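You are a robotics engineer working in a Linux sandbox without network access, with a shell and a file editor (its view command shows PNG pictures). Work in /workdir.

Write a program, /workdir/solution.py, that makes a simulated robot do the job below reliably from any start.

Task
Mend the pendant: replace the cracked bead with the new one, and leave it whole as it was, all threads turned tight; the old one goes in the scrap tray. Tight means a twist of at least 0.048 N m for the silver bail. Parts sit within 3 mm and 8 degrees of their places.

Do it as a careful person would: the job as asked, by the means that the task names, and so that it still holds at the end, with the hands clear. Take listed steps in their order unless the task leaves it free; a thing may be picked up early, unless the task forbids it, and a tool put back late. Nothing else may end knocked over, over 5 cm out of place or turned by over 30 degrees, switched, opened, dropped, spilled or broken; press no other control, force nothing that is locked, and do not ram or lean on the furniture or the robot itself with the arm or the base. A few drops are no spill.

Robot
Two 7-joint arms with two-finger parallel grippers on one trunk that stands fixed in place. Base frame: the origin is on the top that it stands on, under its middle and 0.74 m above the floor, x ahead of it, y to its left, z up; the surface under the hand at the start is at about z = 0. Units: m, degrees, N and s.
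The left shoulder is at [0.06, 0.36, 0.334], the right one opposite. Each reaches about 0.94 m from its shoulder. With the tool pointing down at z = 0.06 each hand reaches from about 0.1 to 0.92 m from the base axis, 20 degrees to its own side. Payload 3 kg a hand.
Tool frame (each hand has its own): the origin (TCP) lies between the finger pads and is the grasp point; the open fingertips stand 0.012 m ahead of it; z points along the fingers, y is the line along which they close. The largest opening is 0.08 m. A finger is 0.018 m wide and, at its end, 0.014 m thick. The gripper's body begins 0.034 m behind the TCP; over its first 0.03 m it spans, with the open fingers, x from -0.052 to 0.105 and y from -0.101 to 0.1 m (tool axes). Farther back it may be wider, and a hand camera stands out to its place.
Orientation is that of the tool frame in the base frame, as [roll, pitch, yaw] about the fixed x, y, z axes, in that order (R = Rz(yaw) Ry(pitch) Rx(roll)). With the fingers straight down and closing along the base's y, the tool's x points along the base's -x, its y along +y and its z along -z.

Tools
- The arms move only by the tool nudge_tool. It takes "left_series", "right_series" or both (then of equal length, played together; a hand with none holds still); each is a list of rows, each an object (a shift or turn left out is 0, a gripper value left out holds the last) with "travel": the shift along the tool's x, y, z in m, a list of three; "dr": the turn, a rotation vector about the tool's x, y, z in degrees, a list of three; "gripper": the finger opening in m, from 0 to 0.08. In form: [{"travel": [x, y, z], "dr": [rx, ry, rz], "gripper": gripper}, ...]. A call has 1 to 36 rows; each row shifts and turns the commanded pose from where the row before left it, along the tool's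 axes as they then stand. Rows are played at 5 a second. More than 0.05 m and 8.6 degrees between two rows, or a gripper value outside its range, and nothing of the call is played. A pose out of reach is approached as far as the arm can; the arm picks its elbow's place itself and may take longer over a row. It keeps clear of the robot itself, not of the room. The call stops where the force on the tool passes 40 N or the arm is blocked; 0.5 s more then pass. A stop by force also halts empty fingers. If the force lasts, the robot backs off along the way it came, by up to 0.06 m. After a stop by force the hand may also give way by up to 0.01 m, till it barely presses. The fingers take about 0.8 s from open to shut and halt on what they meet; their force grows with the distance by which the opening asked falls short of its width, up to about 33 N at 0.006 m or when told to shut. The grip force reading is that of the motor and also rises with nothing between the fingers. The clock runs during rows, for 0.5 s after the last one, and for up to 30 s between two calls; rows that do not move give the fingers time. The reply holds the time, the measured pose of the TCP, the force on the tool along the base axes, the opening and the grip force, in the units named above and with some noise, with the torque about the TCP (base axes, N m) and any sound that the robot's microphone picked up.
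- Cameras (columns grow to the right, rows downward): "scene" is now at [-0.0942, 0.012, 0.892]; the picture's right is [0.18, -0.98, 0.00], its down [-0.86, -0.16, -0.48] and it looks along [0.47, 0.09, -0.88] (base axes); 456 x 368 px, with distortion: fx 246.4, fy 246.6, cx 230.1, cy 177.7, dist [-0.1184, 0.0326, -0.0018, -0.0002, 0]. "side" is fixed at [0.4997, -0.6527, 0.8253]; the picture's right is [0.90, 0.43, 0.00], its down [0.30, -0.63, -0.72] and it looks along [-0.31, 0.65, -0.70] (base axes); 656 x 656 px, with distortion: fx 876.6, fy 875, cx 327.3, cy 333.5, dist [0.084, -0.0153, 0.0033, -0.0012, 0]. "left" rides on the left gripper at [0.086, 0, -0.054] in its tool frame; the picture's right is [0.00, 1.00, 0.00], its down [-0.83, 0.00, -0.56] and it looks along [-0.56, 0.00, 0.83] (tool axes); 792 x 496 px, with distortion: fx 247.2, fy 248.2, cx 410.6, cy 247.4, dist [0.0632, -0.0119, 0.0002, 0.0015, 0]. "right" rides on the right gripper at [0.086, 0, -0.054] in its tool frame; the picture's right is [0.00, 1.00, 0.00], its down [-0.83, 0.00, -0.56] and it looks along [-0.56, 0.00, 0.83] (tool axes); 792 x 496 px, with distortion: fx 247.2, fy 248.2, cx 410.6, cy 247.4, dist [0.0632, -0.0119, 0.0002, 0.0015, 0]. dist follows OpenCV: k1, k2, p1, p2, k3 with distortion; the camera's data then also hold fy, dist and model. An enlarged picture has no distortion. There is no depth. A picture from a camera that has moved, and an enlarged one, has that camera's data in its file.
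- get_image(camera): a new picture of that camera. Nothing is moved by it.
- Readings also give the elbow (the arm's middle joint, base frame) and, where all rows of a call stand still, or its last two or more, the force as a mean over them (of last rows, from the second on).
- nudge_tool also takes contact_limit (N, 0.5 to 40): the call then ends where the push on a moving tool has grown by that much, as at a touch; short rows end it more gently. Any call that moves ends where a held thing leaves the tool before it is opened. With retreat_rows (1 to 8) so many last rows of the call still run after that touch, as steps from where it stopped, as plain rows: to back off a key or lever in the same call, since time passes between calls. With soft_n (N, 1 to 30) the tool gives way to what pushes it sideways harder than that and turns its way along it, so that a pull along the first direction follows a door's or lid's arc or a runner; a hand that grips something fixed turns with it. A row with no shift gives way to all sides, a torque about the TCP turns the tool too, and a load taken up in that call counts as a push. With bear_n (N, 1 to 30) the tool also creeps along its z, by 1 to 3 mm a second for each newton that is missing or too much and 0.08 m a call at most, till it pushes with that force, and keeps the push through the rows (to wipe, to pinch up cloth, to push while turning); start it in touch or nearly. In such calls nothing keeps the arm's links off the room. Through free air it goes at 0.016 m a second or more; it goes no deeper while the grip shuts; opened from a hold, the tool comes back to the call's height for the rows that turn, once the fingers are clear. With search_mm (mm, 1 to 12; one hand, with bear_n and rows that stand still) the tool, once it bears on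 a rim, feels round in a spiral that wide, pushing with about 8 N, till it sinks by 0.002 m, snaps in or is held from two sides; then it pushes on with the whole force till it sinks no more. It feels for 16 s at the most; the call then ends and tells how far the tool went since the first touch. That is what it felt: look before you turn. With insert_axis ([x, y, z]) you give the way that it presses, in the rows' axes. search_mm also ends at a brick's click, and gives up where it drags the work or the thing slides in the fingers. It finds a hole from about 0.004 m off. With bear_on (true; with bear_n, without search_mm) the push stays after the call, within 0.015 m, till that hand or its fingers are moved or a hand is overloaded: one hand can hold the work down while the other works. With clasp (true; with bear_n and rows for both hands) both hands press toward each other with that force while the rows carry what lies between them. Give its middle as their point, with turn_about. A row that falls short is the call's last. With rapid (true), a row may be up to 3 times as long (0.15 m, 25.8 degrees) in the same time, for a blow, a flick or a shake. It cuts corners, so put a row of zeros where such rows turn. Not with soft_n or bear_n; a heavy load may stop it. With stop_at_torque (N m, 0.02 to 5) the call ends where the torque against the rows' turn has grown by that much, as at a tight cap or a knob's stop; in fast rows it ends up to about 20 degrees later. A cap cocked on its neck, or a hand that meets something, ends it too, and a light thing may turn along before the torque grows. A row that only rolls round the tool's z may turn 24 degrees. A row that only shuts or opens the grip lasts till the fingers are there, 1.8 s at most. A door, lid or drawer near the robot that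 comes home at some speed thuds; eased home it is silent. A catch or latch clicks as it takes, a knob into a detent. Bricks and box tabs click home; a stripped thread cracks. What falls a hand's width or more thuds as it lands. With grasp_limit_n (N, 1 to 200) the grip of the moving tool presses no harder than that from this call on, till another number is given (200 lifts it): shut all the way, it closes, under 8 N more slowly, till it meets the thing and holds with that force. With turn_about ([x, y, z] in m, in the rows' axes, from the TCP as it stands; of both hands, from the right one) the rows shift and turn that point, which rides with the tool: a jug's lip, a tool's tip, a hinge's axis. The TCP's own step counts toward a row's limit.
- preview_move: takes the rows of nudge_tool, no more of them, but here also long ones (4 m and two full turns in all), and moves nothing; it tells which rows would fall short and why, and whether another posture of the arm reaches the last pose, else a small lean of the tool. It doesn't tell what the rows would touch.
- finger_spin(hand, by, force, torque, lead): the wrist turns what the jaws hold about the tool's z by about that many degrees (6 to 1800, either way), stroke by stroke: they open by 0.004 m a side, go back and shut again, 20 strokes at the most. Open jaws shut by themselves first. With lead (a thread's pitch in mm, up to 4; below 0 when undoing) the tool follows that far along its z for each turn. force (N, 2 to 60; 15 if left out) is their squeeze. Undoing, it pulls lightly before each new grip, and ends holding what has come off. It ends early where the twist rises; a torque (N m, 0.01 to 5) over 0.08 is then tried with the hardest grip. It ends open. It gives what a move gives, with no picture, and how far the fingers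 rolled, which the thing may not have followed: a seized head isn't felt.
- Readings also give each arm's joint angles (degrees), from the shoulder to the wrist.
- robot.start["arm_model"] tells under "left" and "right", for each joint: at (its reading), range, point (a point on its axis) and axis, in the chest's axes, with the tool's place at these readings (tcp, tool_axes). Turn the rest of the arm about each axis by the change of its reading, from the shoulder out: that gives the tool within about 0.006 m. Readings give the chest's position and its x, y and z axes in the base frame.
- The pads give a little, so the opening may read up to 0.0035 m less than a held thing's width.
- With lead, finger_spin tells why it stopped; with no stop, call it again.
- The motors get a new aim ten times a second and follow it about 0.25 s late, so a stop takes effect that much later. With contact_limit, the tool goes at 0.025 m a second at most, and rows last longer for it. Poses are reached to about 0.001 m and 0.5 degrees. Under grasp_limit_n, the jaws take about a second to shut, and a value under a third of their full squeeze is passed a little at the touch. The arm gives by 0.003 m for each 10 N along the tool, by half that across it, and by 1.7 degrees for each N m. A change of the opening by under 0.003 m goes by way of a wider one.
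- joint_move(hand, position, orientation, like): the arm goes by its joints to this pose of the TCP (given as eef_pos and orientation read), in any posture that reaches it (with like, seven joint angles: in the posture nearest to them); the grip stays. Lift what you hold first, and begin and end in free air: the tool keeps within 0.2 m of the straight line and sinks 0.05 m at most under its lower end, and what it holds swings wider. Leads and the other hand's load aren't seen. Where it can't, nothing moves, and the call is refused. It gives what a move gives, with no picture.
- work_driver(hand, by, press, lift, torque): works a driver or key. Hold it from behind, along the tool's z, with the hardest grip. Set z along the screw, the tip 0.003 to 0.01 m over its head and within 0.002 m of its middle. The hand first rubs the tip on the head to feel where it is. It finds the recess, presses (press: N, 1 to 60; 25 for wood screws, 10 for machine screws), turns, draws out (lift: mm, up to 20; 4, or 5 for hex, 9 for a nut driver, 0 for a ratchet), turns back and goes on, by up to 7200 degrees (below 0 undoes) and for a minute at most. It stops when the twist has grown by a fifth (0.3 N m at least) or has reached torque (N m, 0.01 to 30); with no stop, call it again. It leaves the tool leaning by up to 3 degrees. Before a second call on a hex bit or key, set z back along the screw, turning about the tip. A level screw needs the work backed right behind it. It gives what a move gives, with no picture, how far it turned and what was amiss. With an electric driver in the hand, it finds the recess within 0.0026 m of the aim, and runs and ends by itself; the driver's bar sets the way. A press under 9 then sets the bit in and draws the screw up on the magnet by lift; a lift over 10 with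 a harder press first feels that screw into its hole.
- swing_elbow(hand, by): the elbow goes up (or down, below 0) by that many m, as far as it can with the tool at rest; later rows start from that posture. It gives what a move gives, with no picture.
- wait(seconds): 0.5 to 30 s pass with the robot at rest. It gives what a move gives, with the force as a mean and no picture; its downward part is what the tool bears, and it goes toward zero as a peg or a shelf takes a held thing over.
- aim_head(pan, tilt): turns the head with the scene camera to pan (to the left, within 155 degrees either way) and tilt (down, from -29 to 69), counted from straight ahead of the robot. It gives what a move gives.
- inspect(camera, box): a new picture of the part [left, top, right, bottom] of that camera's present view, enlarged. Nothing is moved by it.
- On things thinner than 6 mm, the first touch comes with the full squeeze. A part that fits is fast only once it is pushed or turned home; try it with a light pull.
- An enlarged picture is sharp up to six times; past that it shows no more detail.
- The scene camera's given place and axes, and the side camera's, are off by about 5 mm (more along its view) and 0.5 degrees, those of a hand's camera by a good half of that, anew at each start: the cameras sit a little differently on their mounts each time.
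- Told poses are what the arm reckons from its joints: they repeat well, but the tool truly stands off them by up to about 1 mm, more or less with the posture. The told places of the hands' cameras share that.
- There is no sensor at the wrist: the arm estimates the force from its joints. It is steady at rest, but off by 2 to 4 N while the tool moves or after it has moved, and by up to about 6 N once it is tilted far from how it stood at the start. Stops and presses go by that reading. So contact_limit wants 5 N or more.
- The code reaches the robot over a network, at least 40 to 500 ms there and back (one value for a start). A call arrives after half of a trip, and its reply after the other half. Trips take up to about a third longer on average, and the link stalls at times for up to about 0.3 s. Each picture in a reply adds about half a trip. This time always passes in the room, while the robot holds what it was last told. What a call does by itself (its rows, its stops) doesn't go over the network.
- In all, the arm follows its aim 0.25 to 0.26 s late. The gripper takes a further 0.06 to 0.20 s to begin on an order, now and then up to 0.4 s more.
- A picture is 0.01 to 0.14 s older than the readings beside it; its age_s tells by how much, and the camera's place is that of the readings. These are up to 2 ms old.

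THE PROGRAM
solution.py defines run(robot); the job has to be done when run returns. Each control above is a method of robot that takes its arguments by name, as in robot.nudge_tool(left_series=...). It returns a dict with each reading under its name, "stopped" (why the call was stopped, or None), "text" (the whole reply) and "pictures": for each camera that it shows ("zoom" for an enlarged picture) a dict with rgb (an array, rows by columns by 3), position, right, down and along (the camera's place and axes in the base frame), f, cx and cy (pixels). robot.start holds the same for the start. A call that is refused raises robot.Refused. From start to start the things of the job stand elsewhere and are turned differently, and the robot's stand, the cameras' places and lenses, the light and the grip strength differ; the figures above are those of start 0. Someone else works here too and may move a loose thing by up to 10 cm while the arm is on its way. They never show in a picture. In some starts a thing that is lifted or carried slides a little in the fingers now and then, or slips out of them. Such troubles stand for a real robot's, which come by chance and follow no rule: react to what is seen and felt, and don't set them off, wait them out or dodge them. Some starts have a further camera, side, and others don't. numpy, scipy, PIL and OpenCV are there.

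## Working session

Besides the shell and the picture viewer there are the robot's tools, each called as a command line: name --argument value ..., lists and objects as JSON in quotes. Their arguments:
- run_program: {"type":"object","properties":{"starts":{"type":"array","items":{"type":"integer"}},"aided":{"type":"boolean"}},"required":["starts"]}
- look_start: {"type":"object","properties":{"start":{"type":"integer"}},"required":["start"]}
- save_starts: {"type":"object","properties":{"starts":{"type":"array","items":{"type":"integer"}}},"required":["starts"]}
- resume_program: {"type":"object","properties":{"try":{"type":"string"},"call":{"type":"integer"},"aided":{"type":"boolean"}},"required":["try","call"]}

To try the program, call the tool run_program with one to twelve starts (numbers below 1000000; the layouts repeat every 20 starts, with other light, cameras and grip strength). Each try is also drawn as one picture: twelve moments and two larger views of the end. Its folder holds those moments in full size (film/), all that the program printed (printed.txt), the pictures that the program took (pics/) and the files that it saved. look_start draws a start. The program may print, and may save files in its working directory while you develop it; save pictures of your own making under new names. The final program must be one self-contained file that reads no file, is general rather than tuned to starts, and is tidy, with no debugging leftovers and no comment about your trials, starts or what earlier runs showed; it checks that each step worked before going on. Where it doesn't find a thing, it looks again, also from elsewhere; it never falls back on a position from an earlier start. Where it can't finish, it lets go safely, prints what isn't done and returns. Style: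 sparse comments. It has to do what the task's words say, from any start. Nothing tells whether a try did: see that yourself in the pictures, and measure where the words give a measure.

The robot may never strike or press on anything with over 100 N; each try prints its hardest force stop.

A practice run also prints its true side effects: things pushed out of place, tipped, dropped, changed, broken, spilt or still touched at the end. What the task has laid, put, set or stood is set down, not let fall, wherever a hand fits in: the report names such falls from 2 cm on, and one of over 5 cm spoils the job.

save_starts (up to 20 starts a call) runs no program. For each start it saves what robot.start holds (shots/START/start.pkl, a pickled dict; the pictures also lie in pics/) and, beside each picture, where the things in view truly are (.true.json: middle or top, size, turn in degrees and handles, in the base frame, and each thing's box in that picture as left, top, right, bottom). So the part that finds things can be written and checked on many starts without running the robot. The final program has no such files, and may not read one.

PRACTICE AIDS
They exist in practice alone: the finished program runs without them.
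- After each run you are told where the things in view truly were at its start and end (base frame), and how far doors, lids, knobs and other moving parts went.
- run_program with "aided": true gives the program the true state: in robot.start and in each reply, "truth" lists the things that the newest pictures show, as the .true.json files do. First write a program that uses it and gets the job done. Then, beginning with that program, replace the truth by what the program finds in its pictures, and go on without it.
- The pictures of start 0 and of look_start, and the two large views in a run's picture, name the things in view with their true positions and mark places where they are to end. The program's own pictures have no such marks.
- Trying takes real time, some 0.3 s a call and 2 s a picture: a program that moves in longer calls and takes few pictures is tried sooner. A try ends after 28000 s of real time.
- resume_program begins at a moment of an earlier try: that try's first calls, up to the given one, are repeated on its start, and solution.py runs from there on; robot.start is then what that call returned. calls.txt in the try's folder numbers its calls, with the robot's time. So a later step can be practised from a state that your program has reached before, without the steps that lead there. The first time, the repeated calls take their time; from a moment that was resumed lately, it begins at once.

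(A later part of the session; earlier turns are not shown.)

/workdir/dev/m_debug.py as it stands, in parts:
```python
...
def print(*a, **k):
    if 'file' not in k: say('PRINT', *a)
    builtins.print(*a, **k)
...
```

run_program --starts '[40,41,42,43,45,46,47,48,49,50,51,53]' --aided true

```text
start 40: the program ran to its end; ended at 928 s after 326 calls; force stops 0; side effects: none; picture: runs/022_start40/film.png
truly, at the start (base frame, m): white bead middle [0.21, -0.02, 0.065], turned -90.0 degrees; purple bead middle [0.21, -0.02, 0.076], turned -90.0 degrees; new bead middle [0.169, -0.175, 0.016], turned 171.0 degrees; amber bead middle [0.21, -0.02, 0.105], turned -90.0 degrees; black bead middle [0.21, -0.02, 0.117], turned -90.0 degrees; pink bead middle [0.21, -0.02, 0.128], turned -90.0 degrees; silver bail middle [0.21, -0.02, 0.145], turned -90.0 degrees; cracked bead middle [0.21, -0.02, 0.091], turned -90.0 degrees; scrap tray top [0.225, 0.12, 0.012], turned 90.0 degrees; pendant leaflet middle [0.507, -0.018, 0.133], turned -88.0 degrees; purple cloth middle [0.377, -0.473, 0.0], its own corners [[0.249, -0.343, 0.001], [0.245, -0.592, 0.001], [0.497, -0.599, 0.001], [0.501, -0.35, 0.002]], 100% lying open
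truly, at the end (base frame, m): white bead middle [0.21, -0.017, 0.065], turned 106.0 degrees; purple bead middle [0.21, -0.017, 0.076], turned 106.0 degrees; new bead middle [0.209, -0.017, 0.091], turned 173.0 degrees; amber bead middle [0.21, -0.017, 0.105], turned 105.0 degrees; black bead middle [0.21, -0.018, 0.117], turned 105.0 degrees; pink bead middle [0.21, -0.017, 0.128], turned 106.0 degrees; silver bail middle [0.209, -0.017, 0.145], turned -93.0 degrees; cracked bead middle [0.229, 0.118, 0.02], turned 69.0 degrees; scrap tray top [0.225, 0.12, 0.012], turned 90.0 degrees; purple cloth middle [0.377, -0.473, 0.0], its own corners [[0.249, -0.343, 0.001], [0.245, -0.592, 0.001], [0.497, -0.599, 0.001], [0.501, -0.35, 0.002]], 100% lying open
bail: the left hand stopped: the held thing left the tool (INJECTED)
amber bead: the left hand stopped: the held thing left the tool (INJECTED)
pink bead: the left hand stopped: the held thing left the tool (INJECTED)
The pendant is mended.
sim 927.7

start 41: the program ran to its end; ended at 483 s after 245 calls; force stops 0; side effects: none; picture: runs/022_start41/film.png
truly, at the start (base frame, m): white bead middle [0.21, 0.08, 0.065], turned -90.0 degrees; purple bead middle [0.21, 0.08, 0.076], turned -90.0 degrees; new bead middle [0.313, 0.039, 0.008], turned -154.0 degrees; amber bead middle [0.21, 0.08, 0.105], turned -90.0 degrees; black bead middle [0.21, 0.08, 0.117], turned -90.0 degrees; pink bead middle [0.21, 0.08, 0.128], turned -90.0 degrees; silver bail middle [0.21, 0.08, 0.145], turned -90.0 degrees; cracked bead middle [0.21, 0.08, 0.091], turned -90.0 degrees; scrap tray top [0.225, 0.22, 0.012], turned 90.0 degrees; pendant leaflet middle [0.492, 0.013, 0.133], turned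 -95.0 degrees
truly, at the end (base frame, m): purple bead middle [0.21, 0.079, 0.076], turned 53.0 degrees; new bead middle [0.21, 0.08, 0.091], turned -152.0 degrees; amber bead middle [0.21, 0.08, 0.105], turned 51.0 degrees; black bead middle [0.21, 0.079, 0.117], turned 51.0 degrees; pink bead middle [0.224, 0.052, 0.031], turned 52.0 degrees; silver bail middle [0.19, -0.044, 0.019], turned 1.0 degrees; cracked bead middle [0.229, 0.222, 0.02], turned 36.0 degrees; scrap tray top [0.225, 0.22, 0.012], turned 90.0 degrees; purple cloth middle [0.377, -0.373, 0.0], its own corners [[0.249, -0.243, 0.001], [0.245, -0.492, 0.001], [0.497, -0.499, 0.001], [0.501, -0.25, 0.002]], 100% lying open
bail: the right hand stopped: the held thing left the tool (INJECTED)
pink bead: the right hand stopped: the held thing left the tool (INJECTED)
amber bead: the right hand stopped: the held thing left the tool (INJECTED)
pink bead: there is no room to take the pink bead
pink bead: there is no room to take the pink bead
pink bead: there is no room to take the pink bead
pink bead: there is no room to take the pink bead
pink bead: there is no room to take the pink bead
pink bead: there is no room to take the pink bead
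pink bead: there is no room to take the pink bead
Not done: the pink bead could not be brought to its place. The bail is loose. The pink bead is loose. The black bead is pin. The amber bead is pin. The cracked bead is tray. The new bead is pin.
sim 483.0

start 42: the program ran to its end; ended at 408 s after 189 calls; force stops 0; side effects: none; picture: runs/022_start42/film.png
truly, at the start (base frame, m): purple bead middle [0.21, -0.07, 0.076], turned -90.0 degrees; new bead middle [0.243, -0.232, 0.016], turned 60.0 degrees; amber bead middle [0.21, -0.07, 0.105], turned -90.0 degrees; black bead middle [0.21, -0.07, 0.117], turned -90.0 degrees; pink bead middle [0.21, -0.07, 0.128], turned -90.0 degrees; silver bail middle [0.21, -0.07, 0.145], turned -90.0 degrees; cracked bead middle [0.21, -0.07, 0.091], turned -90.0 degrees; scrap tray top [0.225, 0.07, 0.012], turned 90.0 degrees; pendant leaflet middle [0.495, 0.064, 0.133], turned -91.0 degrees; purple cloth middle [0.377, -0.523, 0.0], its own corners [[0.249, -0.393, 0.001], [0.245, -0.642, 0.001], [0.497, -0.649, 0.001], [0.501, -0.4, 0.002]], 100% lying open
truly, at the end (base frame, m): white bead middle [0.21, -0.07, 0.065], turned -90.0 degrees; purple bead middle [0.21, -0.07, 0.076], turned -90.0 degrees; new bead middle [0.21, -0.07, 0.091], turned 65.0 degrees; amber bead middle [0.21, -0.07, 0.105], turned -88.0 degrees; black bead middle [0.142, -0.189, 0.014], turned -85.0 degrees; pink bead middle [0.145, 0.03, 0.013], turned -97.0 degrees; silver bail middle [0.265, -0.165, 0.019], turned -53.0 degrees; cracked bead middle [0.23, 0.065, 0.02], turned -119.0 degrees; scrap tray top [0.225, 0.07, 0.012], turned 90.0 degrees; scrap tray middle [0.225, 0.07, 0.017], turned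 -90.0 degrees; pendant leaflet middle [0.495, 0.064, 0.133], turned -91.0 degrees; pendant vice middle [0.21, -0.07, 0.074], turned -90.0 degrees; blue work board middle [0.19, -0.07, 0.004], turned -90.0 degrees
new bead: the left hand stopped: the held thing left the tool (INJECTED)
black bead: there is no room to take the black bead
black bead: there is no room to take the black bead
black bead: there is no room to take the black bead
black bead: there is no room to take the black bead
black bead: there is no room to take the black bead
black bead: there is no room to take the black bead
black bead: there is no room to take the black bead
Not done: the black bead could not be brought to its place. The bail is loose. The pink bead is loose. The black bead is loose. The amber bead is pin. The cracked bead is tray. The new bead is pin.
the left hand stopped in row 6 (left hand): the arm was blocked (forearm on something outside); the commanded pose is now the measured one
sim 408.2

start 43: the program ran to its end; ended at 681 s after 305 calls; force stops 0; side effects: none; picture: runs/022_start43/film.png
truly, at the start (base frame, m): white bead middle [0.21, -0.02, 0.065], turned -90.0 degrees; purple bead middle [0.21, -0.02, 0.076], turned -90.0 degrees; new bead middle [0.124, -0.068, 0.016], turned 159.0 degrees; amber bead middle [0.21, -0.02, 0.105], turned -90.0 degrees; black bead middle [0.21, -0.02, 0.117], turned -90.0 degrees; pink bead middle [0.21, -0.02, 0.128], turned -90.0 degrees; silver bail middle [0.21, -0.02, 0.145], turned -90.0 degrees; cracked bead middle [0.21, -0.02, 0.091], turned -90.0 degrees; scrap tray top [0.225, 0.12, 0.012], turned 90.0 degrees; pendant leaflet middle [0.506, -0.036, 0.133], turned -71.0 degrees
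truly, at the end (base frame, m): white bead middle [0.21, -0.02, 0.065], turned -90.0 degrees; purple bead middle [0.21, -0.02, 0.076], turned -90.0 degrees; new bead middle [0.21, -0.02, 0.091], turned -37.0 degrees; amber bead middle [0.21, -0.02, 0.105], turned -91.0 degrees; black bead middle [0.21, -0.02, 0.117], turned -89.0 degrees; pink bead middle [0.21, -0.02, 0.128], turned -88.0 degrees; silver bail middle [0.21, -0.02, 0.145], turned -91.0 degrees; cracked bead middle [0.232, 0.115, 0.02], turned -120.0 degrees; scrap tray top [0.225, 0.12, 0.012], turned 90.0 degrees; pendant vice middle [0.21, -0.02, 0.074], turned -90.0 degrees; scrap tray middle [0.225, 0.12, 0.017], turned -90.0 degrees; blue work board middle [0.19, -0.02, 0.004], turned -90.0 degrees; pendant leaflet middle [0.506, -0.036, 0.133], turned -71.0 degrees; purple cloth middle [0.377, -0.474, 0.0], its own corners [[0.249, -0.343, 0.001], [0.244, -0.592, 0.001], [0.497, -0.599, 0.001], [0.501, -0.35, 0.002]], 100% lying open
amber bead: the left hand stopped: the held thing left the tool (INJECTED)
pink bead: the left hand stopped: the held thing left the tool (INJECTED)
bail: the left hand stopped: the held thing left the tool (INJECTED)
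The pendant is mended.
the left hand stopped in row 5 (left hand): the arm was blocked (forearm on something outside); the commanded pose is now the measured one
sim 681.0

start 45: the program ran to its end; ended at 481 s after 213 calls; force stops 0; side effects: none; picture: runs/022_start45/film.png
truly, at the start (base frame, m): purple bead middle [0.21, -0.02, 0.076], turned -90.0 degrees; new bead middle [0.164, -0.212, 0.016], turned -7.0 degrees; amber bead middle [0.21, -0.02, 0.105], turned -90.0 degrees; black bead middle [0.21, -0.02, 0.117], turned -90.0 degrees; pink bead middle [0.21, -0.02, 0.128], turned -90.0 degrees; silver bail middle [0.21, -0.02, 0.145], turned -90.0 degrees; cracked bead middle [0.21, -0.02, 0.091], turned -90.0 degrees; scrap tray top [0.225, 0.12, 0.012], turned 90.0 degrees; pendant leaflet middle [0.496, -0.109, 0.133], turned -82.0 degrees; purple cloth middle [0.377, -0.474, 0.0], its own corners [[0.249, -0.343, 0.001], [0.244, -0.592, 0.001], [0.497, -0.599, 0.001], [0.501, -0.35, 0.002]], 100% lying open
truly, at the end (base frame, m): white bead middle [0.21, -0.02, 0.065], turned -90.0 degrees; purple bead middle [0.21, -0.02, 0.076], turned -90.0 degrees; new bead middle [0.21, -0.02, 0.091], turned -15.0 degrees; amber bead middle [0.235, -0.051, 0.033], turned -119.0 degrees; black bead middle [0.264, -0.195, 0.014], turned -91.0 degrees; pink bead middle [0.16, -0.105, 0.013], turned -132.0 degrees; silver bail middle [0.235, -0.135, 0.019], turned -50.0 degrees; cracked bead middle [0.228, 0.118, 0.02], turned -120.0 degrees; scrap tray top [0.225, 0.12, 0.012], turned 90.0 degrees; pendant leaflet middle [0.496, -0.109, 0.133], turned -82.0 degrees; purple cloth middle [0.377, -0.474, 0.0], its own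 corners [[0.249, -0.343, 0.001], [0.244, -0.592, 0.001], [0.497, -0.599, 0.001], [0.501, -0.35, 0.002]], 100% lying open
amber bead: the left hand stopped: the held thing left the tool (INJECTED)
amber bead: the fingers met something on their way to the amber bead
amber bead: the fingers met something on their way to the amber bead
amber bead: the fingers met something on their way to the amber bead
amber bead: the fingers met something on their way to the amber bead
amber bead: the fingers met something on their way to the amber bead
amber bead: the fingers met something on their way to the amber bead
amber bead: the fingers met something on their way to the amber bead
Not done: the amber bead could not be brought to its place. The bail is loose. The pink bead is loose. The black bead is loose. The amber bead is loose. The cracked bead is tray. The new bead is pin.
sim 481.0

start 46: the program ran to its end; ended at 428 s after 201 calls; force stops 0; side effects: none; picture: runs/022_start46/film.png
truly, at the start (base frame, m): purple bead middle [0.21, 0.08, 0.076], turned -90.0 degrees; new bead middle [0.176, -0.133, 0.008], turned -124.0 degrees; amber bead middle [0.21, 0.08, 0.105], turned -90.0 degrees; black bead middle [0.21, 0.08, 0.117], turned -90.0 degrees; pink bead middle [0.21, 0.08, 0.128], turned -90.0 degrees; silver bail middle [0.21, 0.08, 0.145], turned -90.0 degrees; cracked bead middle [0.21, 0.08, 0.091], turned -90.0 degrees; scrap tray top [0.225, 0.22, 0.012], turned 90.0 degrees; pendant leaflet middle [0.512, 0.005, 0.133], turned -83.0 degrees
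truly, at the end (base frame, m): purple bead middle [0.21, 0.08, 0.076], turned -90.0 degrees; new bead middle [0.21, 0.079, 0.091], turned 36.0 degrees; amber bead middle [0.21, 0.08, 0.105], turned -94.0 degrees; black bead middle [0.237, -0.076, 0.014], turned -94.0 degrees; pink bead middle [0.264, -0.03, 0.013], turned -48.0 degrees; silver bail middle [0.189, -0.045, 0.019], turned 166.0 degrees; cracked bead middle [0.228, 0.22, 0.02], turned -109.0 degrees; scrap tray top [0.225, 0.22, 0.012], turned 90.0 degrees; purple cloth middle [0.377, -0.374, 0.0], its own corners [[0.249, -0.243, 0.001], [0.244, -0.492, 0.001], [0.497, -0.499, 0.001], [0.501, -0.25, 0.002]], 100% lying open
black bead: the right hand stopped: the held thing left the tool (INJECTED)
black bead: there is no room to take the black bead
black bead: there is no room to take the black bead
black bead: there is no room to take the black bead
black bead: there is no room to take the black bead
black bead: there is no room to take the black bead
black bead: there is no room to take the black bead
Not done: the black bead could not be brought to its place. The bail is loose. The pink bead is loose. The black bead is loose. The amber bead is pin. The cracked bead is tray. The new bead is pin.
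sim 428.2

start 47: the program ran to its end; ended at 538 s after 269 calls; force stops 0; side effects: none; picture: runs/022_start47/film.png
truly, at the start (base frame, m): purple bead middle [0.21, -0.02, 0.076], turned -90.0 degrees; new bead middle [0.127, -0.083, 0.016], turned 21.0 degrees; amber bead middle [0.21, -0.02, 0.105], turned -90.0 degrees; black bead middle [0.21, -0.02, 0.117], turned -90.0 degrees; pink bead middle [0.21, -0.02, 0.128], turned -90.0 degrees; silver bail middle [0.21, -0.02, 0.145], turned -90.0 degrees; cracked bead middle [0.21, -0.02, 0.091], turned -90.0 degrees; scrap tray top [0.294, -0.126, 0.011], turned 97.0 degrees; pendant leaflet middle [0.509, 0.084, 0.133], turned -107.0 degrees; purple cloth middle [0.377, -0.473, 0.0], its own corners [[0.249, -0.343, 0.001], [0.245, -0.592, 0.001], [0.497, -0.599, 0.001], [0.501, -0.35, 0.002]], 100% lying open
truly, at the end (base frame, m): purple bead middle [0.21, -0.02, 0.076], turned -90.0 degrees; new bead middle [0.21, -0.02, 0.091], turned 5.0 degrees; amber bead middle [0.21, -0.019, 0.105], turned 128.0 degrees; black bead middle [0.21, -0.02, 0.117], turned -86.0 degrees; pink bead middle [0.206, -0.135, 0.013], turned -110.0 degrees; silver bail middle [0.264, 0.09, 0.019], turned 96.0 degrees; cracked bead middle [0.305, -0.13, 0.017], turned -106.0 degrees; scrap tray top [0.295, -0.126, 0.011], turned 97.0 degrees; pendant leaflet middle [0.509, 0.084, 0.133], turned -107.0 degrees; purple cloth middle [0.377, -0.473, 0.0], its own corners [[0.249, -0.343, 0.001], [0.245, -0.592, 0.001], [0.497, -0.599, 0.001], [0.501, -0.35, 0.002]], 100% lying open
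bail: the left hand stopped: the held thing left the tool (INJECTED)
amber bead: the left hand stopped: the held thing left the tool (INJECTED)
new bead: the left hand stopped: the held thing left the tool (INJECTED)
pink bead: the left hand stopped: the held thing left the tool (INJECTED)
pink bead: there is no room to take the pink bead
pink bead: there is no room to take the pink bead
pink bead: there is no room to take the pink bead
pink bead: there is no room to take the pink bead
pink bead: there is no room to take the pink bead
pink bead: there is no room to take the pink bead
Not done: the pink bead could not be brought to its place. The bail is loose. The pink bead is loose. The black bead is pin. The amber bead is pin. The cracked bead is tray. The new bead is pin.
sim 537.8

start 48: the program ran to its end; ended at 582 s after 257 calls; force stops 0; side effects: none; picture: runs/022_start48/film.png
truly, at the start (base frame, m): purple bead middle [0.21, 0.08, 0.076], turned -90.0 degrees; new bead middle [0.282, -0.036, 0.016], turned 92.0 degrees; amber bead middle [0.21, 0.08, 0.105], turned -90.0 degrees; black bead middle [0.21, 0.08, 0.117], turned -90.0 degrees; pink bead middle [0.21, 0.08, 0.128], turned -90.0 degrees; silver bail middle [0.21, 0.08, 0.145], turned -90.0 degrees; cracked bead middle [0.21, 0.08, 0.091], turned -90.0 degrees; scrap tray top [0.225, 0.22, 0.012], turned 90.0 degrees; pendant leaflet middle [0.479, 0.083, 0.133], turned -107.0 degrees; scrap tray middle [0.225, 0.22, 0.017], turned -90.0 degrees
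truly, at the end (base frame, m): purple bead middle [0.212, 0.079, 0.076], turned 16.0 degrees; new bead middle [0.212, 0.079, 0.091], turned 95.0 degrees; amber bead middle [0.212, 0.079, 0.105], turned 89.0 degrees; black bead middle [0.265, -0.09, 0.014], turned 16.0 degrees; pink bead middle [0.217, 0.041, 0.031], turned 15.0 degrees; silver bail middle [0.19, -0.045, 0.019], turned 42.0 degrees; cracked bead middle [0.227, 0.219, 0.02], turned -1.0 degrees; scrap tray top [0.225, 0.22, 0.012], turned 90.0 degrees; pendant leaflet middle [0.479, 0.083, 0.133], turned -107.0 degrees; purple cloth middle [0.377, -0.374, 0.0], its own corners [[0.249, -0.243, 0.001], [0.244, -0.492, 0.001], [0.497, -0.499, 0.001], [0.501, -0.25, 0.002]], 100% lying open
bail: the right hand stopped: the held thing left the tool (INJECTED)
pink bead: the right hand stopped: the held thing left the tool (INJECTED)
new bead: the right hand stopped: the held thing left the tool (INJECTED)
black bead: the right hand stopped: the held thing left the tool (INJECTED)
black bead: there is no room to take the black bead
black bead: there is no room to take the black bead
black bead: there is no room to take the black bead
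black bead: there is no room to take the black bead
black bead: there is no room to take the black bead
black bead: there is no room to take the black bead
Not done: the black bead could not be brought to its place. The bail is loose. The pink bead is loose. The black bead is loose. The amber bead is pin. The cracked bead is tray. The new bead is pin.
sim 582.3

start 49: the program ran to its end; ended at 794 s after 319 calls; force stops 0; side effects: none; picture: runs/022_start49/film.png
truly, at the start (base frame, m): new bead middle [0.319, -0.192, 0.008], turned -164.0 degrees; amber bead middle [0.21, -0.02, 0.105], turned -90.0 degrees; black bead middle [0.21, -0.02, 0.117], turned -90.0 degrees; silver bail middle [0.21, -0.02, 0.145], turned -90.0 degrees; cracked bead middle [0.21, -0.02, 0.091], turned -90.0 degrees; scrap tray top [0.225, 0.12, 0.012], turned 90.0 degrees; pendant leaflet middle [0.513, -0.017, 0.133], turned -86.0 degrees; purple cloth middle [0.377, -0.473, 0.0], its own corners [[0.249, -0.343, 0.001], [0.245, -0.592, 0.001], [0.497, -0.599, 0.001], [0.501, -0.35, 0.002]], 100% lying open
truly, at the end (base frame, m): purple bead middle [0.204, -0.023, 0.076], turned -41.0 degrees; new bead middle [0.204, -0.023, 0.091], turned -161.0 degrees; amber bead middle [0.204, -0.023, 0.105], turned -42.0 degrees; black bead middle [0.204, -0.023, 0.117], turned -42.0 degrees; pink bead middle [0.204, -0.023, 0.128], turned -57.0 degrees; silver bail middle [0.204, -0.023, 0.145], turned -92.0 degrees; cracked bead middle [0.229, 0.115, 0.02], turned -72.0 degrees; scrap tray top [0.225, 0.12, 0.012], turned 90.0 degrees; purple cloth middle [0.377, -0.473, 0.0], its own corners [[0.249, -0.343, 0.001], [0.245, -0.592, 0.001],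 [0.497, -0.599, 0.001], [0.501, -0.35, 0.002]], 100% lying open
bail: the left hand stopped: the held thing left the tool (INJECTED)
amber bead: the left hand stopped: the held thing left the tool (INJECTED)
pink bead: the left hand stopped: the held thing left the tool (INJECTED)
The pendant is mended.
sim 794.2

start 50: the program ran to its end; ended at 431 s after 207 calls; force stops 0; side effects: none; picture: runs/022_start50/film.png
truly, at the start (base frame, m): white bead middle [0.21, 0.08, 0.065], turned -90.0 degrees; purple bead middle [0.21, 0.08, 0.076], turned -90.0 degrees; new bead middle [0.149, -0.115, 0.016], turned 45.0 degrees; amber bead middle [0.21, 0.08, 0.105], turned -90.0 degrees; black bead middle [0.21, 0.08, 0.117], turned -90.0 degrees; pink bead middle [0.21, 0.08, 0.128], turned -90.0 degrees; silver bail middle [0.21, 0.08, 0.145], turned -90.0 degrees; cracked bead middle [0.21, 0.08, 0.091], turned -90.0 degrees; scrap tray top [0.225, 0.22, 0.012], turned 90.0 degrees; pendant leaflet middle [0.495, 0.21, 0.133], turned -100.0 degrees; scrap tray middle [0.225, 0.22, 0.017], turned -90.0 degrees
truly, at the end (base frame, m): white bead middle [0.21, 0.08, 0.065], turned -90.0 degrees; purple bead middle [0.21, 0.08, 0.076], turned -90.0 degrees; new bead middle [0.21, 0.08, 0.091], turned -48.0 degrees; amber bead middle [0.21, 0.08, 0.105], turned -91.0 degrees; black bead middle [0.249, -0.031, 0.014], turned -46.0 degrees; pink bead middle [0.227, 0.042, 0.031], turned -89.0 degrees; silver bail middle [0.19, -0.045, 0.019], turned 166.0 degrees; cracked bead middle [0.229, 0.219, 0.02], turned -108.0 degrees; scrap tray top [0.225, 0.22, 0.012], turned 90.0 degrees; pendant leaflet middle [0.495, 0.21, 0.133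], turned -100.0 degrees; purple cloth middle [0.377, -0.373, 0.0], its own corners [[0.249, -0.243, 0.001], [0.245, -0.492, 0.001], [0.497, -0.499, 0.001], [0.501, -0.25, 0.002]], 100% lying open
pink bead: the right hand stopped: the held thing left the tool (INJECTED)
black bead: the right hand stopped: the held thing left the tool (INJECTED)
black bead: there is no room to take the black bead
black bead: there is no room to take the black bead
black bead: there is no room to take the black bead
black bead: there is no room to take the black bead
black bead: there is no room to take the black bead
black bead: there is no room to take the black bead
Not done: the black bead could not be brought to its place. The bail is loose. The pink bead is loose. The black bead is loose. The amber bead is pin. The cracked bead is tray. The new bead is pin.
sim 431.1

start 51: the program ran to its end; ended at 517 s after 256 calls; force stops 0; side effects: none; picture: runs/022_start51/film.png
truly, at the start (base frame, m): white bead middle [0.21, -0.02, 0.065], turned -90.0 degrees; purple bead middle [0.21, -0.02, 0.076], turned -90.0 degrees; new bead middle [0.304, -0.11, 0.008], turned 65.0 degrees; amber bead middle [0.21, -0.02, 0.105], turned -90.0 degrees; black bead middle [0.21, -0.02, 0.117], turned -90.0 degrees; pink bead middle [0.21, -0.02, 0.128], turned -90.0 degrees; silver bail middle [0.21, -0.02, 0.145], turned -90.0 degrees; cracked bead middle [0.21, -0.02, 0.091], turned -90.0 degrees; scrap tray top [0.225, 0.12, 0.012], turned 90.0 degrees; pendant leaflet middle [0.482, -0.027, 0.133], turned -103.0 degrees; scrap tray middle [0.225, 0.12, 0.017], turned -90.0 degrees
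truly, at the end (base frame, m): white bead middle [0.21, -0.02, 0.065], turned -89.0 degrees; purple bead middle [0.21, -0.02, 0.076], turned -89.0 degrees; new bead middle [0.21, -0.02, 0.091], turned 81.0 degrees; amber bead middle [0.21, -0.019, 0.105], turned -103.0 degrees; black bead middle [0.264, 0.046, 0.014], turned -90.0 degrees; pink bead middle [0.159, 0.06, 0.013], turned -29.0 degrees; silver bail middle [0.145, 0.105, 0.019], turned -21.0 degrees; cracked bead middle [0.23, 0.124, 0.02], turned -59.0 degrees; scrap tray top [0.225, 0.12, 0.012], turned 90.0 degrees; purple cloth middle [0.377, -0.474, 0.0], its own corners [[0.249, -0.343, 0.001], [0.244, -0.592, 0.001], [0.497, -0.599, 0.001], [0.501, -0.35, 0.002]], 100% lying open
bail: the right hand stopped: the held thing left the tool (INJECTED)
amber bead: the right hand stopped in row 8 (right hand): the held thing left the tool; the commanded pose is now the measured one
amber bead: the right hand stopped in row 7 (right hand): the held thing left the tool; the commanded pose is now the measured one
black bead: the right hand stopped: the held thing left the tool (INJECTED)
black bead: there is no room to take the black bead
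black bead: there is no room to take the black bead
black bead: there is no room to take the black bead
black bead: there is no room to take the black bead
black bead: there is no room to take the black bead
black bead: there is no room to take the black bead
Not done: the black bead could not be brought to its place. The bail is loose. The pink bead is loose. The black bead is loose. The amber bead is pin. The cracked bead is tray. The new bead is pin.
sim 516.8

start 53: the program ran to its end; ended at 450 s after 201 calls; force stops 0; side effects: none; picture: runs/022_start53/film.png
truly, at the start (base frame, m): white bead middle [0.21, -0.07, 0.065], turned -90.0 degrees; purple bead middle [0.21, -0.07, 0.076], turned -90.0 degrees; new bead middle [0.288, -0.056, 0.016], turned 30.0 degrees; amber bead middle [0.21, -0.07, 0.105], turned -90.0 degrees; black bead middle [0.21, -0.07, 0.117], turned -90.0 degrees; pink bead middle [0.21, -0.07, 0.128], turned -90.0 degrees; silver bail middle [0.21, -0.07, 0.145], turned -90.0 degrees; cracked bead middle [0.21, -0.07, 0.091], turned -90.0 degrees; scrap tray top [0.221, -0.249, 0.012], turned 7.0 degrees; pendant leaflet middle [0.519, -0.076, 0.133], turned -102.0 degrees; purple cloth middle [0.377, -0.523, 0.0], its own corners [[0.249, -0.393, 0.001], [0.245, -0.642, 0.001], [0.497, -0.649, 0.001], [0.501, -0.4, 0.002]], 100% lying open; pendant vice middle [0.21, -0.07, 0.074], turned -90.0 degrees
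truly, at the end (base frame, m): white bead middle [0.21, -0.07, 0.065], turned -90.0 degrees; purple bead middle [0.21, -0.07, 0.076], turned -90.0 degrees; new bead middle [0.21, -0.069, 0.091], turned 39.0 degrees; amber bead middle [0.211, -0.069, 0.105], turned -89.0 degrees; black bead middle [0.265, -0.165, 0.014], turned -90.0 degrees; pink bead middle [0.25, 0.045, 0.013], turned -126.0 degrees; silver bail middle [0.191, 0.045, 0.019], turned -66.0 degrees; cracked bead middle [0.224, -0.247, 0.02], turned -67.0 degrees; scrap tray top [0.221, -0.249, 0.012], turned 7.0 degrees; pendant leaflet middle [0.519, -0.076, 0.133], turned -102.0 degrees
amber bead: the left hand stopped: the held thing left the tool (INJECTED)
black bead: the left hand stopped: the held thing left the tool (INJECTED)
black bead: there is no room to take the black bead
black bead: there is no room to take the black bead
black bead: there is no room to take the black bead
black bead: there is no room to take the black bead
black bead: there is no room to take the black bead
black bead: there is no room to take the black bead
Not done: the black bead could not be brought to its place. The bail is loose. The pink bead is loose. The black bead is loose. The amber bead is pin. The cracked bead is tray. The new bead is pin.
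sim 450.1
```

```bash
cd /workdir; for s in 42 46; do echo == $s; grep -B14 -m1 "no room" runs/022_start$s/log.txt | cut -c1-220; done; echo; tail -12 runs/022_start42/log.txt | cut -c1-250; tail -6 runs/022_start43/log.txt | cut -c1-250
```

```text
== 42
 360.4   pin -15 fit [ 0.2100 -0.0700  0.1401] score 0.75 moved [-0.1, 0.3, 0.0] n=1 up [0.0, -0.0, 1.0] [0.21, -0.07, 0.074]
 360.4   sits_well True fit [ 0.2102 -0.0700  0.1602] score 0.87 moved [-0.0, 0.0, 0.0] n=1 up [0.0, -0.0, 1.0] [0.0002 0.0000 0.0075] true [0.21, -0.07, 0.16] tilt 0 yaw -88.0 tcp [ 0.2104 -0.0701  0.1677]
 365.2   lower short 0.4 [ 0.2102 -0.0705  0.1135] [0.9, -0.2, -0.7]
 368.7   on_seat True fit [ 0.2098 -0.0705  0.1056] score 0.67 moved [-0.3, -0.5, 0.0] n=1 up [-0.0, 0.0, 1.0] [[0.68, -0.96, -0.44], 1.3] true [0.21, -0.07, 0.105] tilt 0 yaw -88.0
 368.7 STEP black bead loose -> pin
 368.7   choose left (array([ 0.1162, -0.1054,  0.0220]), -8, 0, 'room', 0.93)
 376.7   measure black bead False fit [ 0.1185 -0.1100  0.0158] score 0.06 moved [4.3, -4.9, 0.0] n=19 up [0.51, -0.86, -0.0] [] true [0.142, -0.189, 0.014] tilt 0 yaw -85.0 ring -0.0
 381.7 survey board [ 0.1900 -0.0697] [0.2002 0.1005] tray [0.2267 0.0705] pin [ 0.2100 -0.0700  0.1401] leaf [0.4037 0.0653]
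 381.7   measure black bead True fit [ 0.2107 -0.0682  0.0308] score 0.46 moved [4.7, -6.4, 0.0] n=19 up [0.75, -0.66, -0.0] [[0.16, -0.3, -0.16], 0.7] true [0.142, -0.189, 0.014] tilt 0 yaw -85.0 ring 133.0
 381.7 STEP black bead loose -> pin
 381.7   choose left None
 381.7   choose right None
 381.7   choose left None
 381.7   choose right None
 381.7 PRINT black bead: there is no room to take the black bead
== 46
 388.9 STEP black bead held -> pin
 393.1 SOUND ['heard: thud']
 393.1 DROP black bead [ 0.2363 -0.0758  0.1460]
 393.1 PRINT black bead: the right hand stopped: the held thing left the tool (INJECTED)
 398.1 STEP black bead lost -> pin
 401.2   pin 15 fit [0.2103 0.0799 0.1403] score 0.69 moved [-0.1, -0.2, 0.0] n=1 up [0.0, 0.0, 1.0] [0.21, 0.08, 0.074]
 401.2   on_seat False fit [0.2086 0.0803 0.1178] score 0.15 moved [-1.8, 0.4, -0.0] n=1 up [-0.0, 0.0, 1.0] [] true [0.237, -0.076, 0.014] tilt 0 yaw -94.0
 404.6 survey board [0.1900 0.0802] [0.2002 0.1005] tray [0.2267 0.2227] pin [0.2103 0.0799 0.1403] leaf [ 0.4210 -0.0030]
 404.6   measure black bead True fit [0.2250 0.2197 0.0158] score 0.49 moved [5.0, 0.7, -0.0] n=57 up [0.93, 0.37, 0.0] [[-0.09, -0.31, -0.03], 1.8] true [0.237, -0.076, 0.014] tilt 0 yaw -94.0 ring 21.1
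 404.6 STEP black bead loose -> pin
 404.6   choose right None
 404.6   choose left None
 404.6   choose right None
 404.6   choose left None
 404.6 PRINT black bead: there is no room to take the black bead

 400.3   choose right None
 400.3 PRINT black bead: there is no room to take the black bead
 403.8 STEP black bead loose -> pin
 403.8   choose left None
 403.8   choose right None
 403.8   choose left None
 403.8   choose right None
 403.8 PRINT black bead: there is no room to take the black bead
 403.8 PRINT Not done: the black bead could not be brought to its place. The bail is loose. The pink bead is loose. The black bead is loose. The amber bead is pin. The cracked bead is tray. The new bead is pin.
 408.2 nudge_tool {} [0.2709, 0.0856, 0.342] [0.9, -0.4, 0.3] w 0.0305 rolled None | stopped in row 6 (left hand): the arm was blocked (forearm on something outside); the comm
 408.2 PRINT the left hand stopped in row 6 (left hand): the arm was blocked (forearm on something outside); the commanded pose is now the measured one
 408.2 END; cpu 11 wall 620
 676.4 survey board [ 0.1915 -0.0195] [0.1005 0.1995] tray [0.2267 0.1215] pin [ 0.2102 -0.0200  0.1399] leaf [ 0.4210 -0.0697]
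 676.4   scrapped True [0.2346 0.1163 0.0200] true [0.232, 0.115, 0.02] tilt 0 yaw -120.0
 676.4 PRINT The pendant is mended.
 681.0 nudge_tool {} [0.25, 0.0443, 0.335] [0.7, 1.7, 0.5] w 0.0302 rolled None | stopped in row 5 (left hand): the arm was blocked (forearm on something outside); the comm
 681.0 PRINT the left hand stopped in row 5 (left hand): the arm was blocked (forearm on something outside); the commanded pose is now the measured one
 681.0 END; cpu 21 wall 898
```

```bash
cd /workdir; head -50 runs/022_start40/log.txt | cut -c1-230
```

```text
   0.0 PLAN {('pink bead', 'on'): [('z', 0.0728475041769383)], ('amber bead', 'on'): [('z', 0.08951733079194994)], ('bail', 'off'): [('z', 0.165)]}
   0.0 calibrate left True [ 0.0853 -0.0008 -0.0515]
   3.5 calibrate right True [ 0.0848  0.0029 -0.0554]
  10.5 survey board [ 0.1900 -0.0188] [0.1005 0.2002] tray [0.2260 0.1230] pin [ 0.2110 -0.0195  0.1400] leaf [ 0.4150 -0.0195]
  10.5   measure new bead True fit [ 0.1703 -0.1734  0.0160] score 0.79 moved [2.4, -2.4, 0.0] n=1 up [0.0, -0.0, 1.0] [[-0.84, -0.27, 0.25], 0.6] true [0.169, -0.175, 0.016] tilt 0 yaw 171.0 ring 0.0
  10.5 STEP bail tight -> loose
  20.7   sight fit [ 0.2105 -0.0196  0.1401] score 0.65 moved [-0.5, -0.1, -1.9] n=1 up [-0.0, -0.0, 1.0] [0.21, -0.02, 0.074] true [0.21, -0.02, 0.145] tilt 0 yaw -90.0
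  20.7   bail 0.14007841715782346 [[0.2, -0.35, 0.28], 0.6] ring -90.7 vice yaw -90.0
  25.9   lower short 0.4 [ 0.2108 -0.0196  0.1485] [0.9, -1.5, -1.5]
  98.5   after spin 142.0 vice -90.0
  98.5 finger_spin {'hand': 'left', 'by': -1800, 'force': 15, 'lead': -0.8} [0.2108, -0.0195, 0.1496] [0.4, -0.7, -0.6] w 0.0231 rolled -950.0 | None
  98.5 STEP bail pin -> loose
 110.1   sight fit [ 0.2104 -0.0196  0.1419] score 0.67 moved [-0.1, -0.0, -0.2] n=1 up [-0.0, -0.0, 1.0] [0.21, -0.02, 0.074] true [0.21, -0.02, 0.147] tilt 0 yaw 142.0
 110.1   bail 0.14191232662485298 [[0.2, -0.35, 0.34], 0.5] ring 141.8 vice yaw -90.0
 114.9   lower short -0.7 [ 0.2105 -0.0201  0.1492] [0.9, -2.3, -1.2]
 158.2   after spin 8.0 vice -90.0
 158.2 finger_spin {'hand': 'left', 'by': -1800, 'force': 15, 'lead': -0.8} [0.21, -0.0192, 0.1558] [0.1, -0.8, -1.5] w 0.0143 rolled -590.0 | it has come off its thread and is still held
 158.2   grasp bail w 0.0143 [ 0.0000 -0.0000  0.0090]
 162.1 DROP bail [ 0.2103 -0.0198  0.1707]
 162.1 PRINT bail: the left hand stopped: the held thing left the tool (INJECTED)
 169.5 STEP bail lost -> loose
 178.8   sight fit [ 0.2101 -0.0189  0.1426] score 0.50 moved [-0.3, 0.7, 0.5] n=1 up [0.0, 0.0, 1.0] [0.21, -0.02, 0.074] true [0.21, -0.02, 0.148] tilt 0 yaw 10.0
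 178.8   bail 0.14260882219033674 [[0.19, -0.35, 0.37], 0.4] ring 8.7 vice yaw -90.0
 178.8 STEP bail pin -> loose
 189.1   sight fit [ 0.2104 -0.0194  0.1429] score 0.67 moved [0.3, -0.6, 0.8] n=1 up [-0.0, -0.0, 1.0] [0.21, -0.02, 0.074] true [0.21, -0.02, 0.148] tilt 0 yaw 10.0
 189.1   bail 0.14292621233859099 [[0.21, -0.37, 0.4], 0.4] ring 9.6 vice yaw -90.0
 193.5   lower short 0.3 [ 0.2109 -0.0201  0.1512] [0.8, -1.0, -0.2]
 264.6   after spin 161.0 vice 61.0
 264.6 finger_spin {'hand': 'left', 'by': -1800, 'force': 15, 'lead': -0.8} [0.209, -0.0197, 0.1533] [1.4, -1.0, -1.6] w 0.0231 rolled -950.0 | None
 264.6 STEP bail pin -> loose
 276.1   sight fit [ 0.2101 -0.0186  0.1429] score 0.67 moved [-0.3, 0.8, 0.8] n=1 up [-0.0, 0.0, 1.0] [0.21, -0.019, 0.074] true [0.21, -0.019, 0.148] tilt 0 yaw 161.0
 276.1   bail 0.14290931629202747 [[0.22, -0.37, 0.33], 0.6] ring 160.3 vice yaw 61.0
 280.8   lower short 0.3 [ 0.2103 -0.0188  0.1512] [-0.5, -2.6, -2.7]
 328.0   after spin -156.0 vice 107.0
 328.0 finger_spin {'hand': 'left', 'by': -1800, 'force': 15, 'lead': -0.8} [0.2104, -0.018, 0.1512] [-0.8, 1.3, -0.6] w 0.0227 rolled -280.0 | it turns too hard, or the strokes slip, at about 0.21 N m
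 328.0 STEP bail pin -> loose
 336.4   sight fit [ 0.2098 -0.0170  0.1429] score 0.63 moved [-0.3, 1.6, 0.8] n=1 up [-0.0, -0.0, 1.0] [0.209, -0.017, 0.074] true [0.209, -0.017, 0.148] tilt 0 yaw -156.0
 336.4   bail 0.14288830406568567 [[0.19, -0.36, 0.33], 0.5] ring 22.8 vice yaw 107.0
 341.1   lower short -0.1 [ 0.2104 -0.0168  0.1508] [-1.7, -0.3, -0.6]
 365.6   after spin 26.0 vice 107.0
 365.6 finger_spin {'hand': 'left', 'by': -1800, 'force': 15, 'lead': -0.8} [0.21, -0.0163, 0.1557] [1.9, -0.6, -1.8] w 0.0143 rolled -231.0 | it has come off its thread and is still held
 365.6   grasp bail w 0.0143 [-0.0000  0.0000  0.0090]
 367.8 STEP bail held -> loose
 367.8   choose left (array([ 0.2650, -0.1200,  0.0225]), -14, 0, 'room', 1.0)
 378.6   lower short 0.0 [ 0.2652 -0.1207  0.0225] [-0.5, -1.8, -1.4]
 381.9   measure bail True fit [ 0.2654 -0.1204  0.0140] score 0.78 moved [0.7, 0.1, 0.0] n=1 up [-0.0, -0.0, 1.0] [[0.11, -0.29, 0.59], 0.5] true [0.264, -0.121, 0.019] tilt 0 yaw -16.0 ring 164.3
 381.9 STEP pink bead pin -> loose
 393.0   sight fit [ 0.2099 -0.0168  0.1399] score 0.66 moved [0.1, 0.1, -0.2] n=1 up [-0.0, -0.0, 1.0] [0.209, -0.017, 0.074] true [0.264, -0.121, 0.019] tilt 0 yaw -16.0
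 397.9   lower short 0.5 [ 0.2099 -0.0178  0.1374] [-0.9, -2.2, -0.6]
 400.1   grasp pink bead w 0.0133 [0.0002 0.0000 0.0096]
```

```bash
cd /workdir; ls runs/022_start43 runs/022_start43/film; tail -8 runs/022_start43/calls.txt; grep -n "LOW\|swing" runs/022_start43/log.txt runs/022_start42/log.txt | cut -c1-220; grep -c "blocked" runs/02[012]*/log.txt | grep -v ":0"; tail -5 runs/022_start43/printed.txt
```

```text
runs/022_start43:
calls.txt
film
film.png
log.txt
pics
printed.txt
shots.pkl
solution.py

runs/022_start43/film:
00_0s.png
01_20s.png
02_105s.png
03_167s.png
04_202s.png
05_240s.png
06_283s.png
07_336s.png
08_397s.png
09_467s.png
10_547s.png
11_681s.png
298 669.0 s inspect
299 672.0 s nudge_tool
300 672.2 s inspect
301 674.2 s nudge_tool
302 676.4 s nudge_tool
303 676.6 s get_image
304 678.6 s nudge_tool
305 681.0 s nudge_tool
runs/022_start42/log.txt:2
runs/022_start43/log.txt:2
pink bead: the left hand stopped: the held thing left the tool (INJECTED)
bail: the left hand stopped: the held thing left the tool (INJECTED)
The pendant is mended.
the left hand stopped in row 5 (left hand): the arm was blocked (forearm on something outside); the commanded pose is now the measured one
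sim 681.0
```

View /workdir/runs/022_start43/film.png

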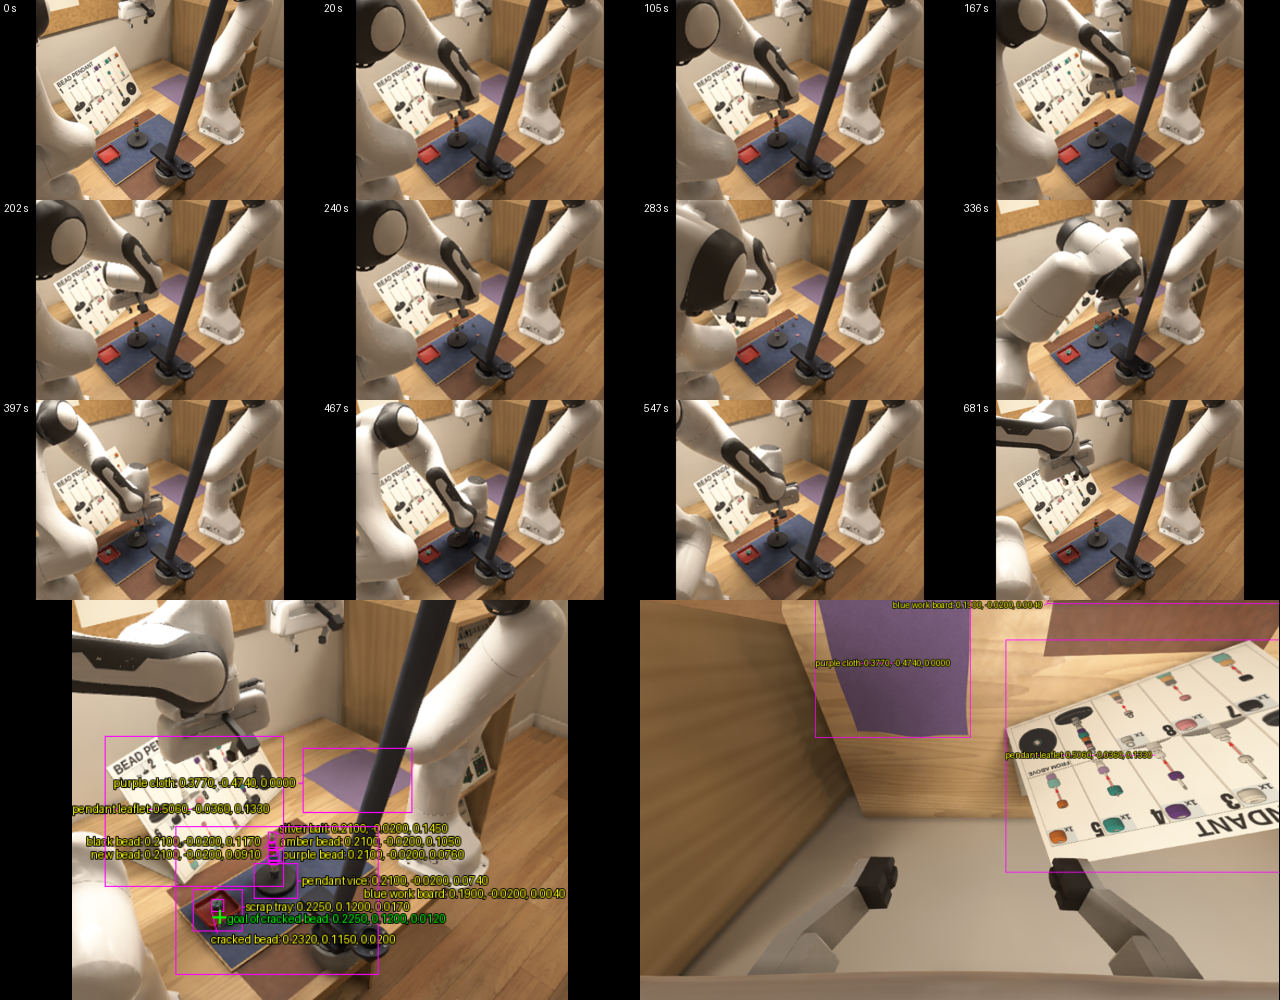

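```bash
cd /workdir; python - <<'E'
from PIL import Image
fs=['runs/022_start43/film/07_336s.png','runs/022_start43/film/08_397s.png','runs/022_start43/film/11_681s.png']
import glob
fs+=sorted(glob.glob('runs/022_start42/film/*'))[-3:]
ims=[Image.open(f).convert('RGB') for f in fs]; print([i.size for i in ims],fs)
w,h=ims[0].size
o=Image.new('RGB',(3*w,2*h))
for k,i in enumerate(ims): o.paste(i,(k%3*w,k//3*h))
o.save('dev/a.png')
E
grep -n "choose" runs/022_start43/log.txt | cut -c1-150; grep "choose" runs/022_start42/log.txt | grep -v None| cut -c1-150
```

```text
[(640, 400), (640, 400), (640, 400), (640, 400), (640, 400), (640, 400)] ['runs/022_start43/film/07_336s.png', 'runs/022_start43/film/08_397s.png', 'runs/022_start43/film/11_681s.png', 'runs/022_start42/film/09_313s.png', 'runs/022_start42/film/10_369s.png', 'runs/022_start42/film/11_408s.png']
20: 152.3   choose left (array([ 0.2350, -0.1350,  0.0225]), -26, 0, 'room', 1.0)
28: 183.4   choose left (array([ 0.1751, -0.1054,  0.0216]), -76, 0, 'room', 0.98)
36: 220.9   choose left (array([ 0.2649, -0.0900,  0.0221]), -21, 0, 'room', 0.87)
44: 248.4   choose left (array([ 0.2652, -0.1801,  0.0215]), -17, 0, 'room', 1.0)
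52: 279.2   choose left (array([0.2273, 0.1217, 0.0288]), -47, 15, 'room', 0.87)
57: 293.8   choose left (array([ 0.1254, -0.0665,  0.0250]), -179, 0, 'room', 0.92)
67: 329.0   choose left (array([ 0.2647, -0.1801,  0.0220]), -17, 0, 'room', 1.0)
80: 360.8   choose left (array([ 0.2661, -0.1784,  0.0220]), -17, 0, 'room', 1.0)
90: 390.0   choose left (array([ 0.2654, -0.0904,  0.0220]), -20, 0, 'room', 0.87)
101: 417.1   choose left (array([ 0.1753, -0.1045,  0.0220]), -76, 0, 'room', 0.95)
117: 449.7   choose left (array([ 0.1755, -0.1033,  0.0220]), -76, 0, 'room', 0.9)
127: 481.6   choose left (array([ 0.2356, -0.1356,  0.0220]), -50, 0, 'room', 1.0)
140: 515.2   choose left (array([ 0.2377, -0.1349,  0.0220]), -19, 0, 'room', 0.97)
145: 527.1   choose left (array([ 0.2639, -0.1846,  0.0220]), 20, 0, 'room', 0.99)
 154.0   choose left (array([ 0.2650, -0.1650,  0.0225]), -16, 0, 'room', 1.0)
 183.5   choose left (array([0.1451, 0.0300, 0.0218]), -23, 0, 'room', 0.92)
 210.0   choose left (array([ 0.1150, -0.1050,  0.0217]), -8, 0, 'room', 0.93)
 237.0   choose left (array([ 0.2197, -0.1497,  0.0216]), -50, 0, 'room', 0.82)
 266.6   choose left (array([0.2258, 0.0715, 0.0292]), -45, 15, 'room', 0.91)
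 280.8   choose left (array([ 0.2439, -0.2315,  0.0250]), -20, 0, 'room', 0.6)
 313.0   choose left (array([ 0.2447, -0.2327,  0.0250]), -20, 0, 'room', 0.6)
 341.5   choose left (array([ 0.2197, -0.1498,  0.0220]), -50, 0, 'room', 0.81)
 368.7   choose left (array([ 0.1162, -0.1054,  0.0220]), -8, 0, 'room', 0.93)
```

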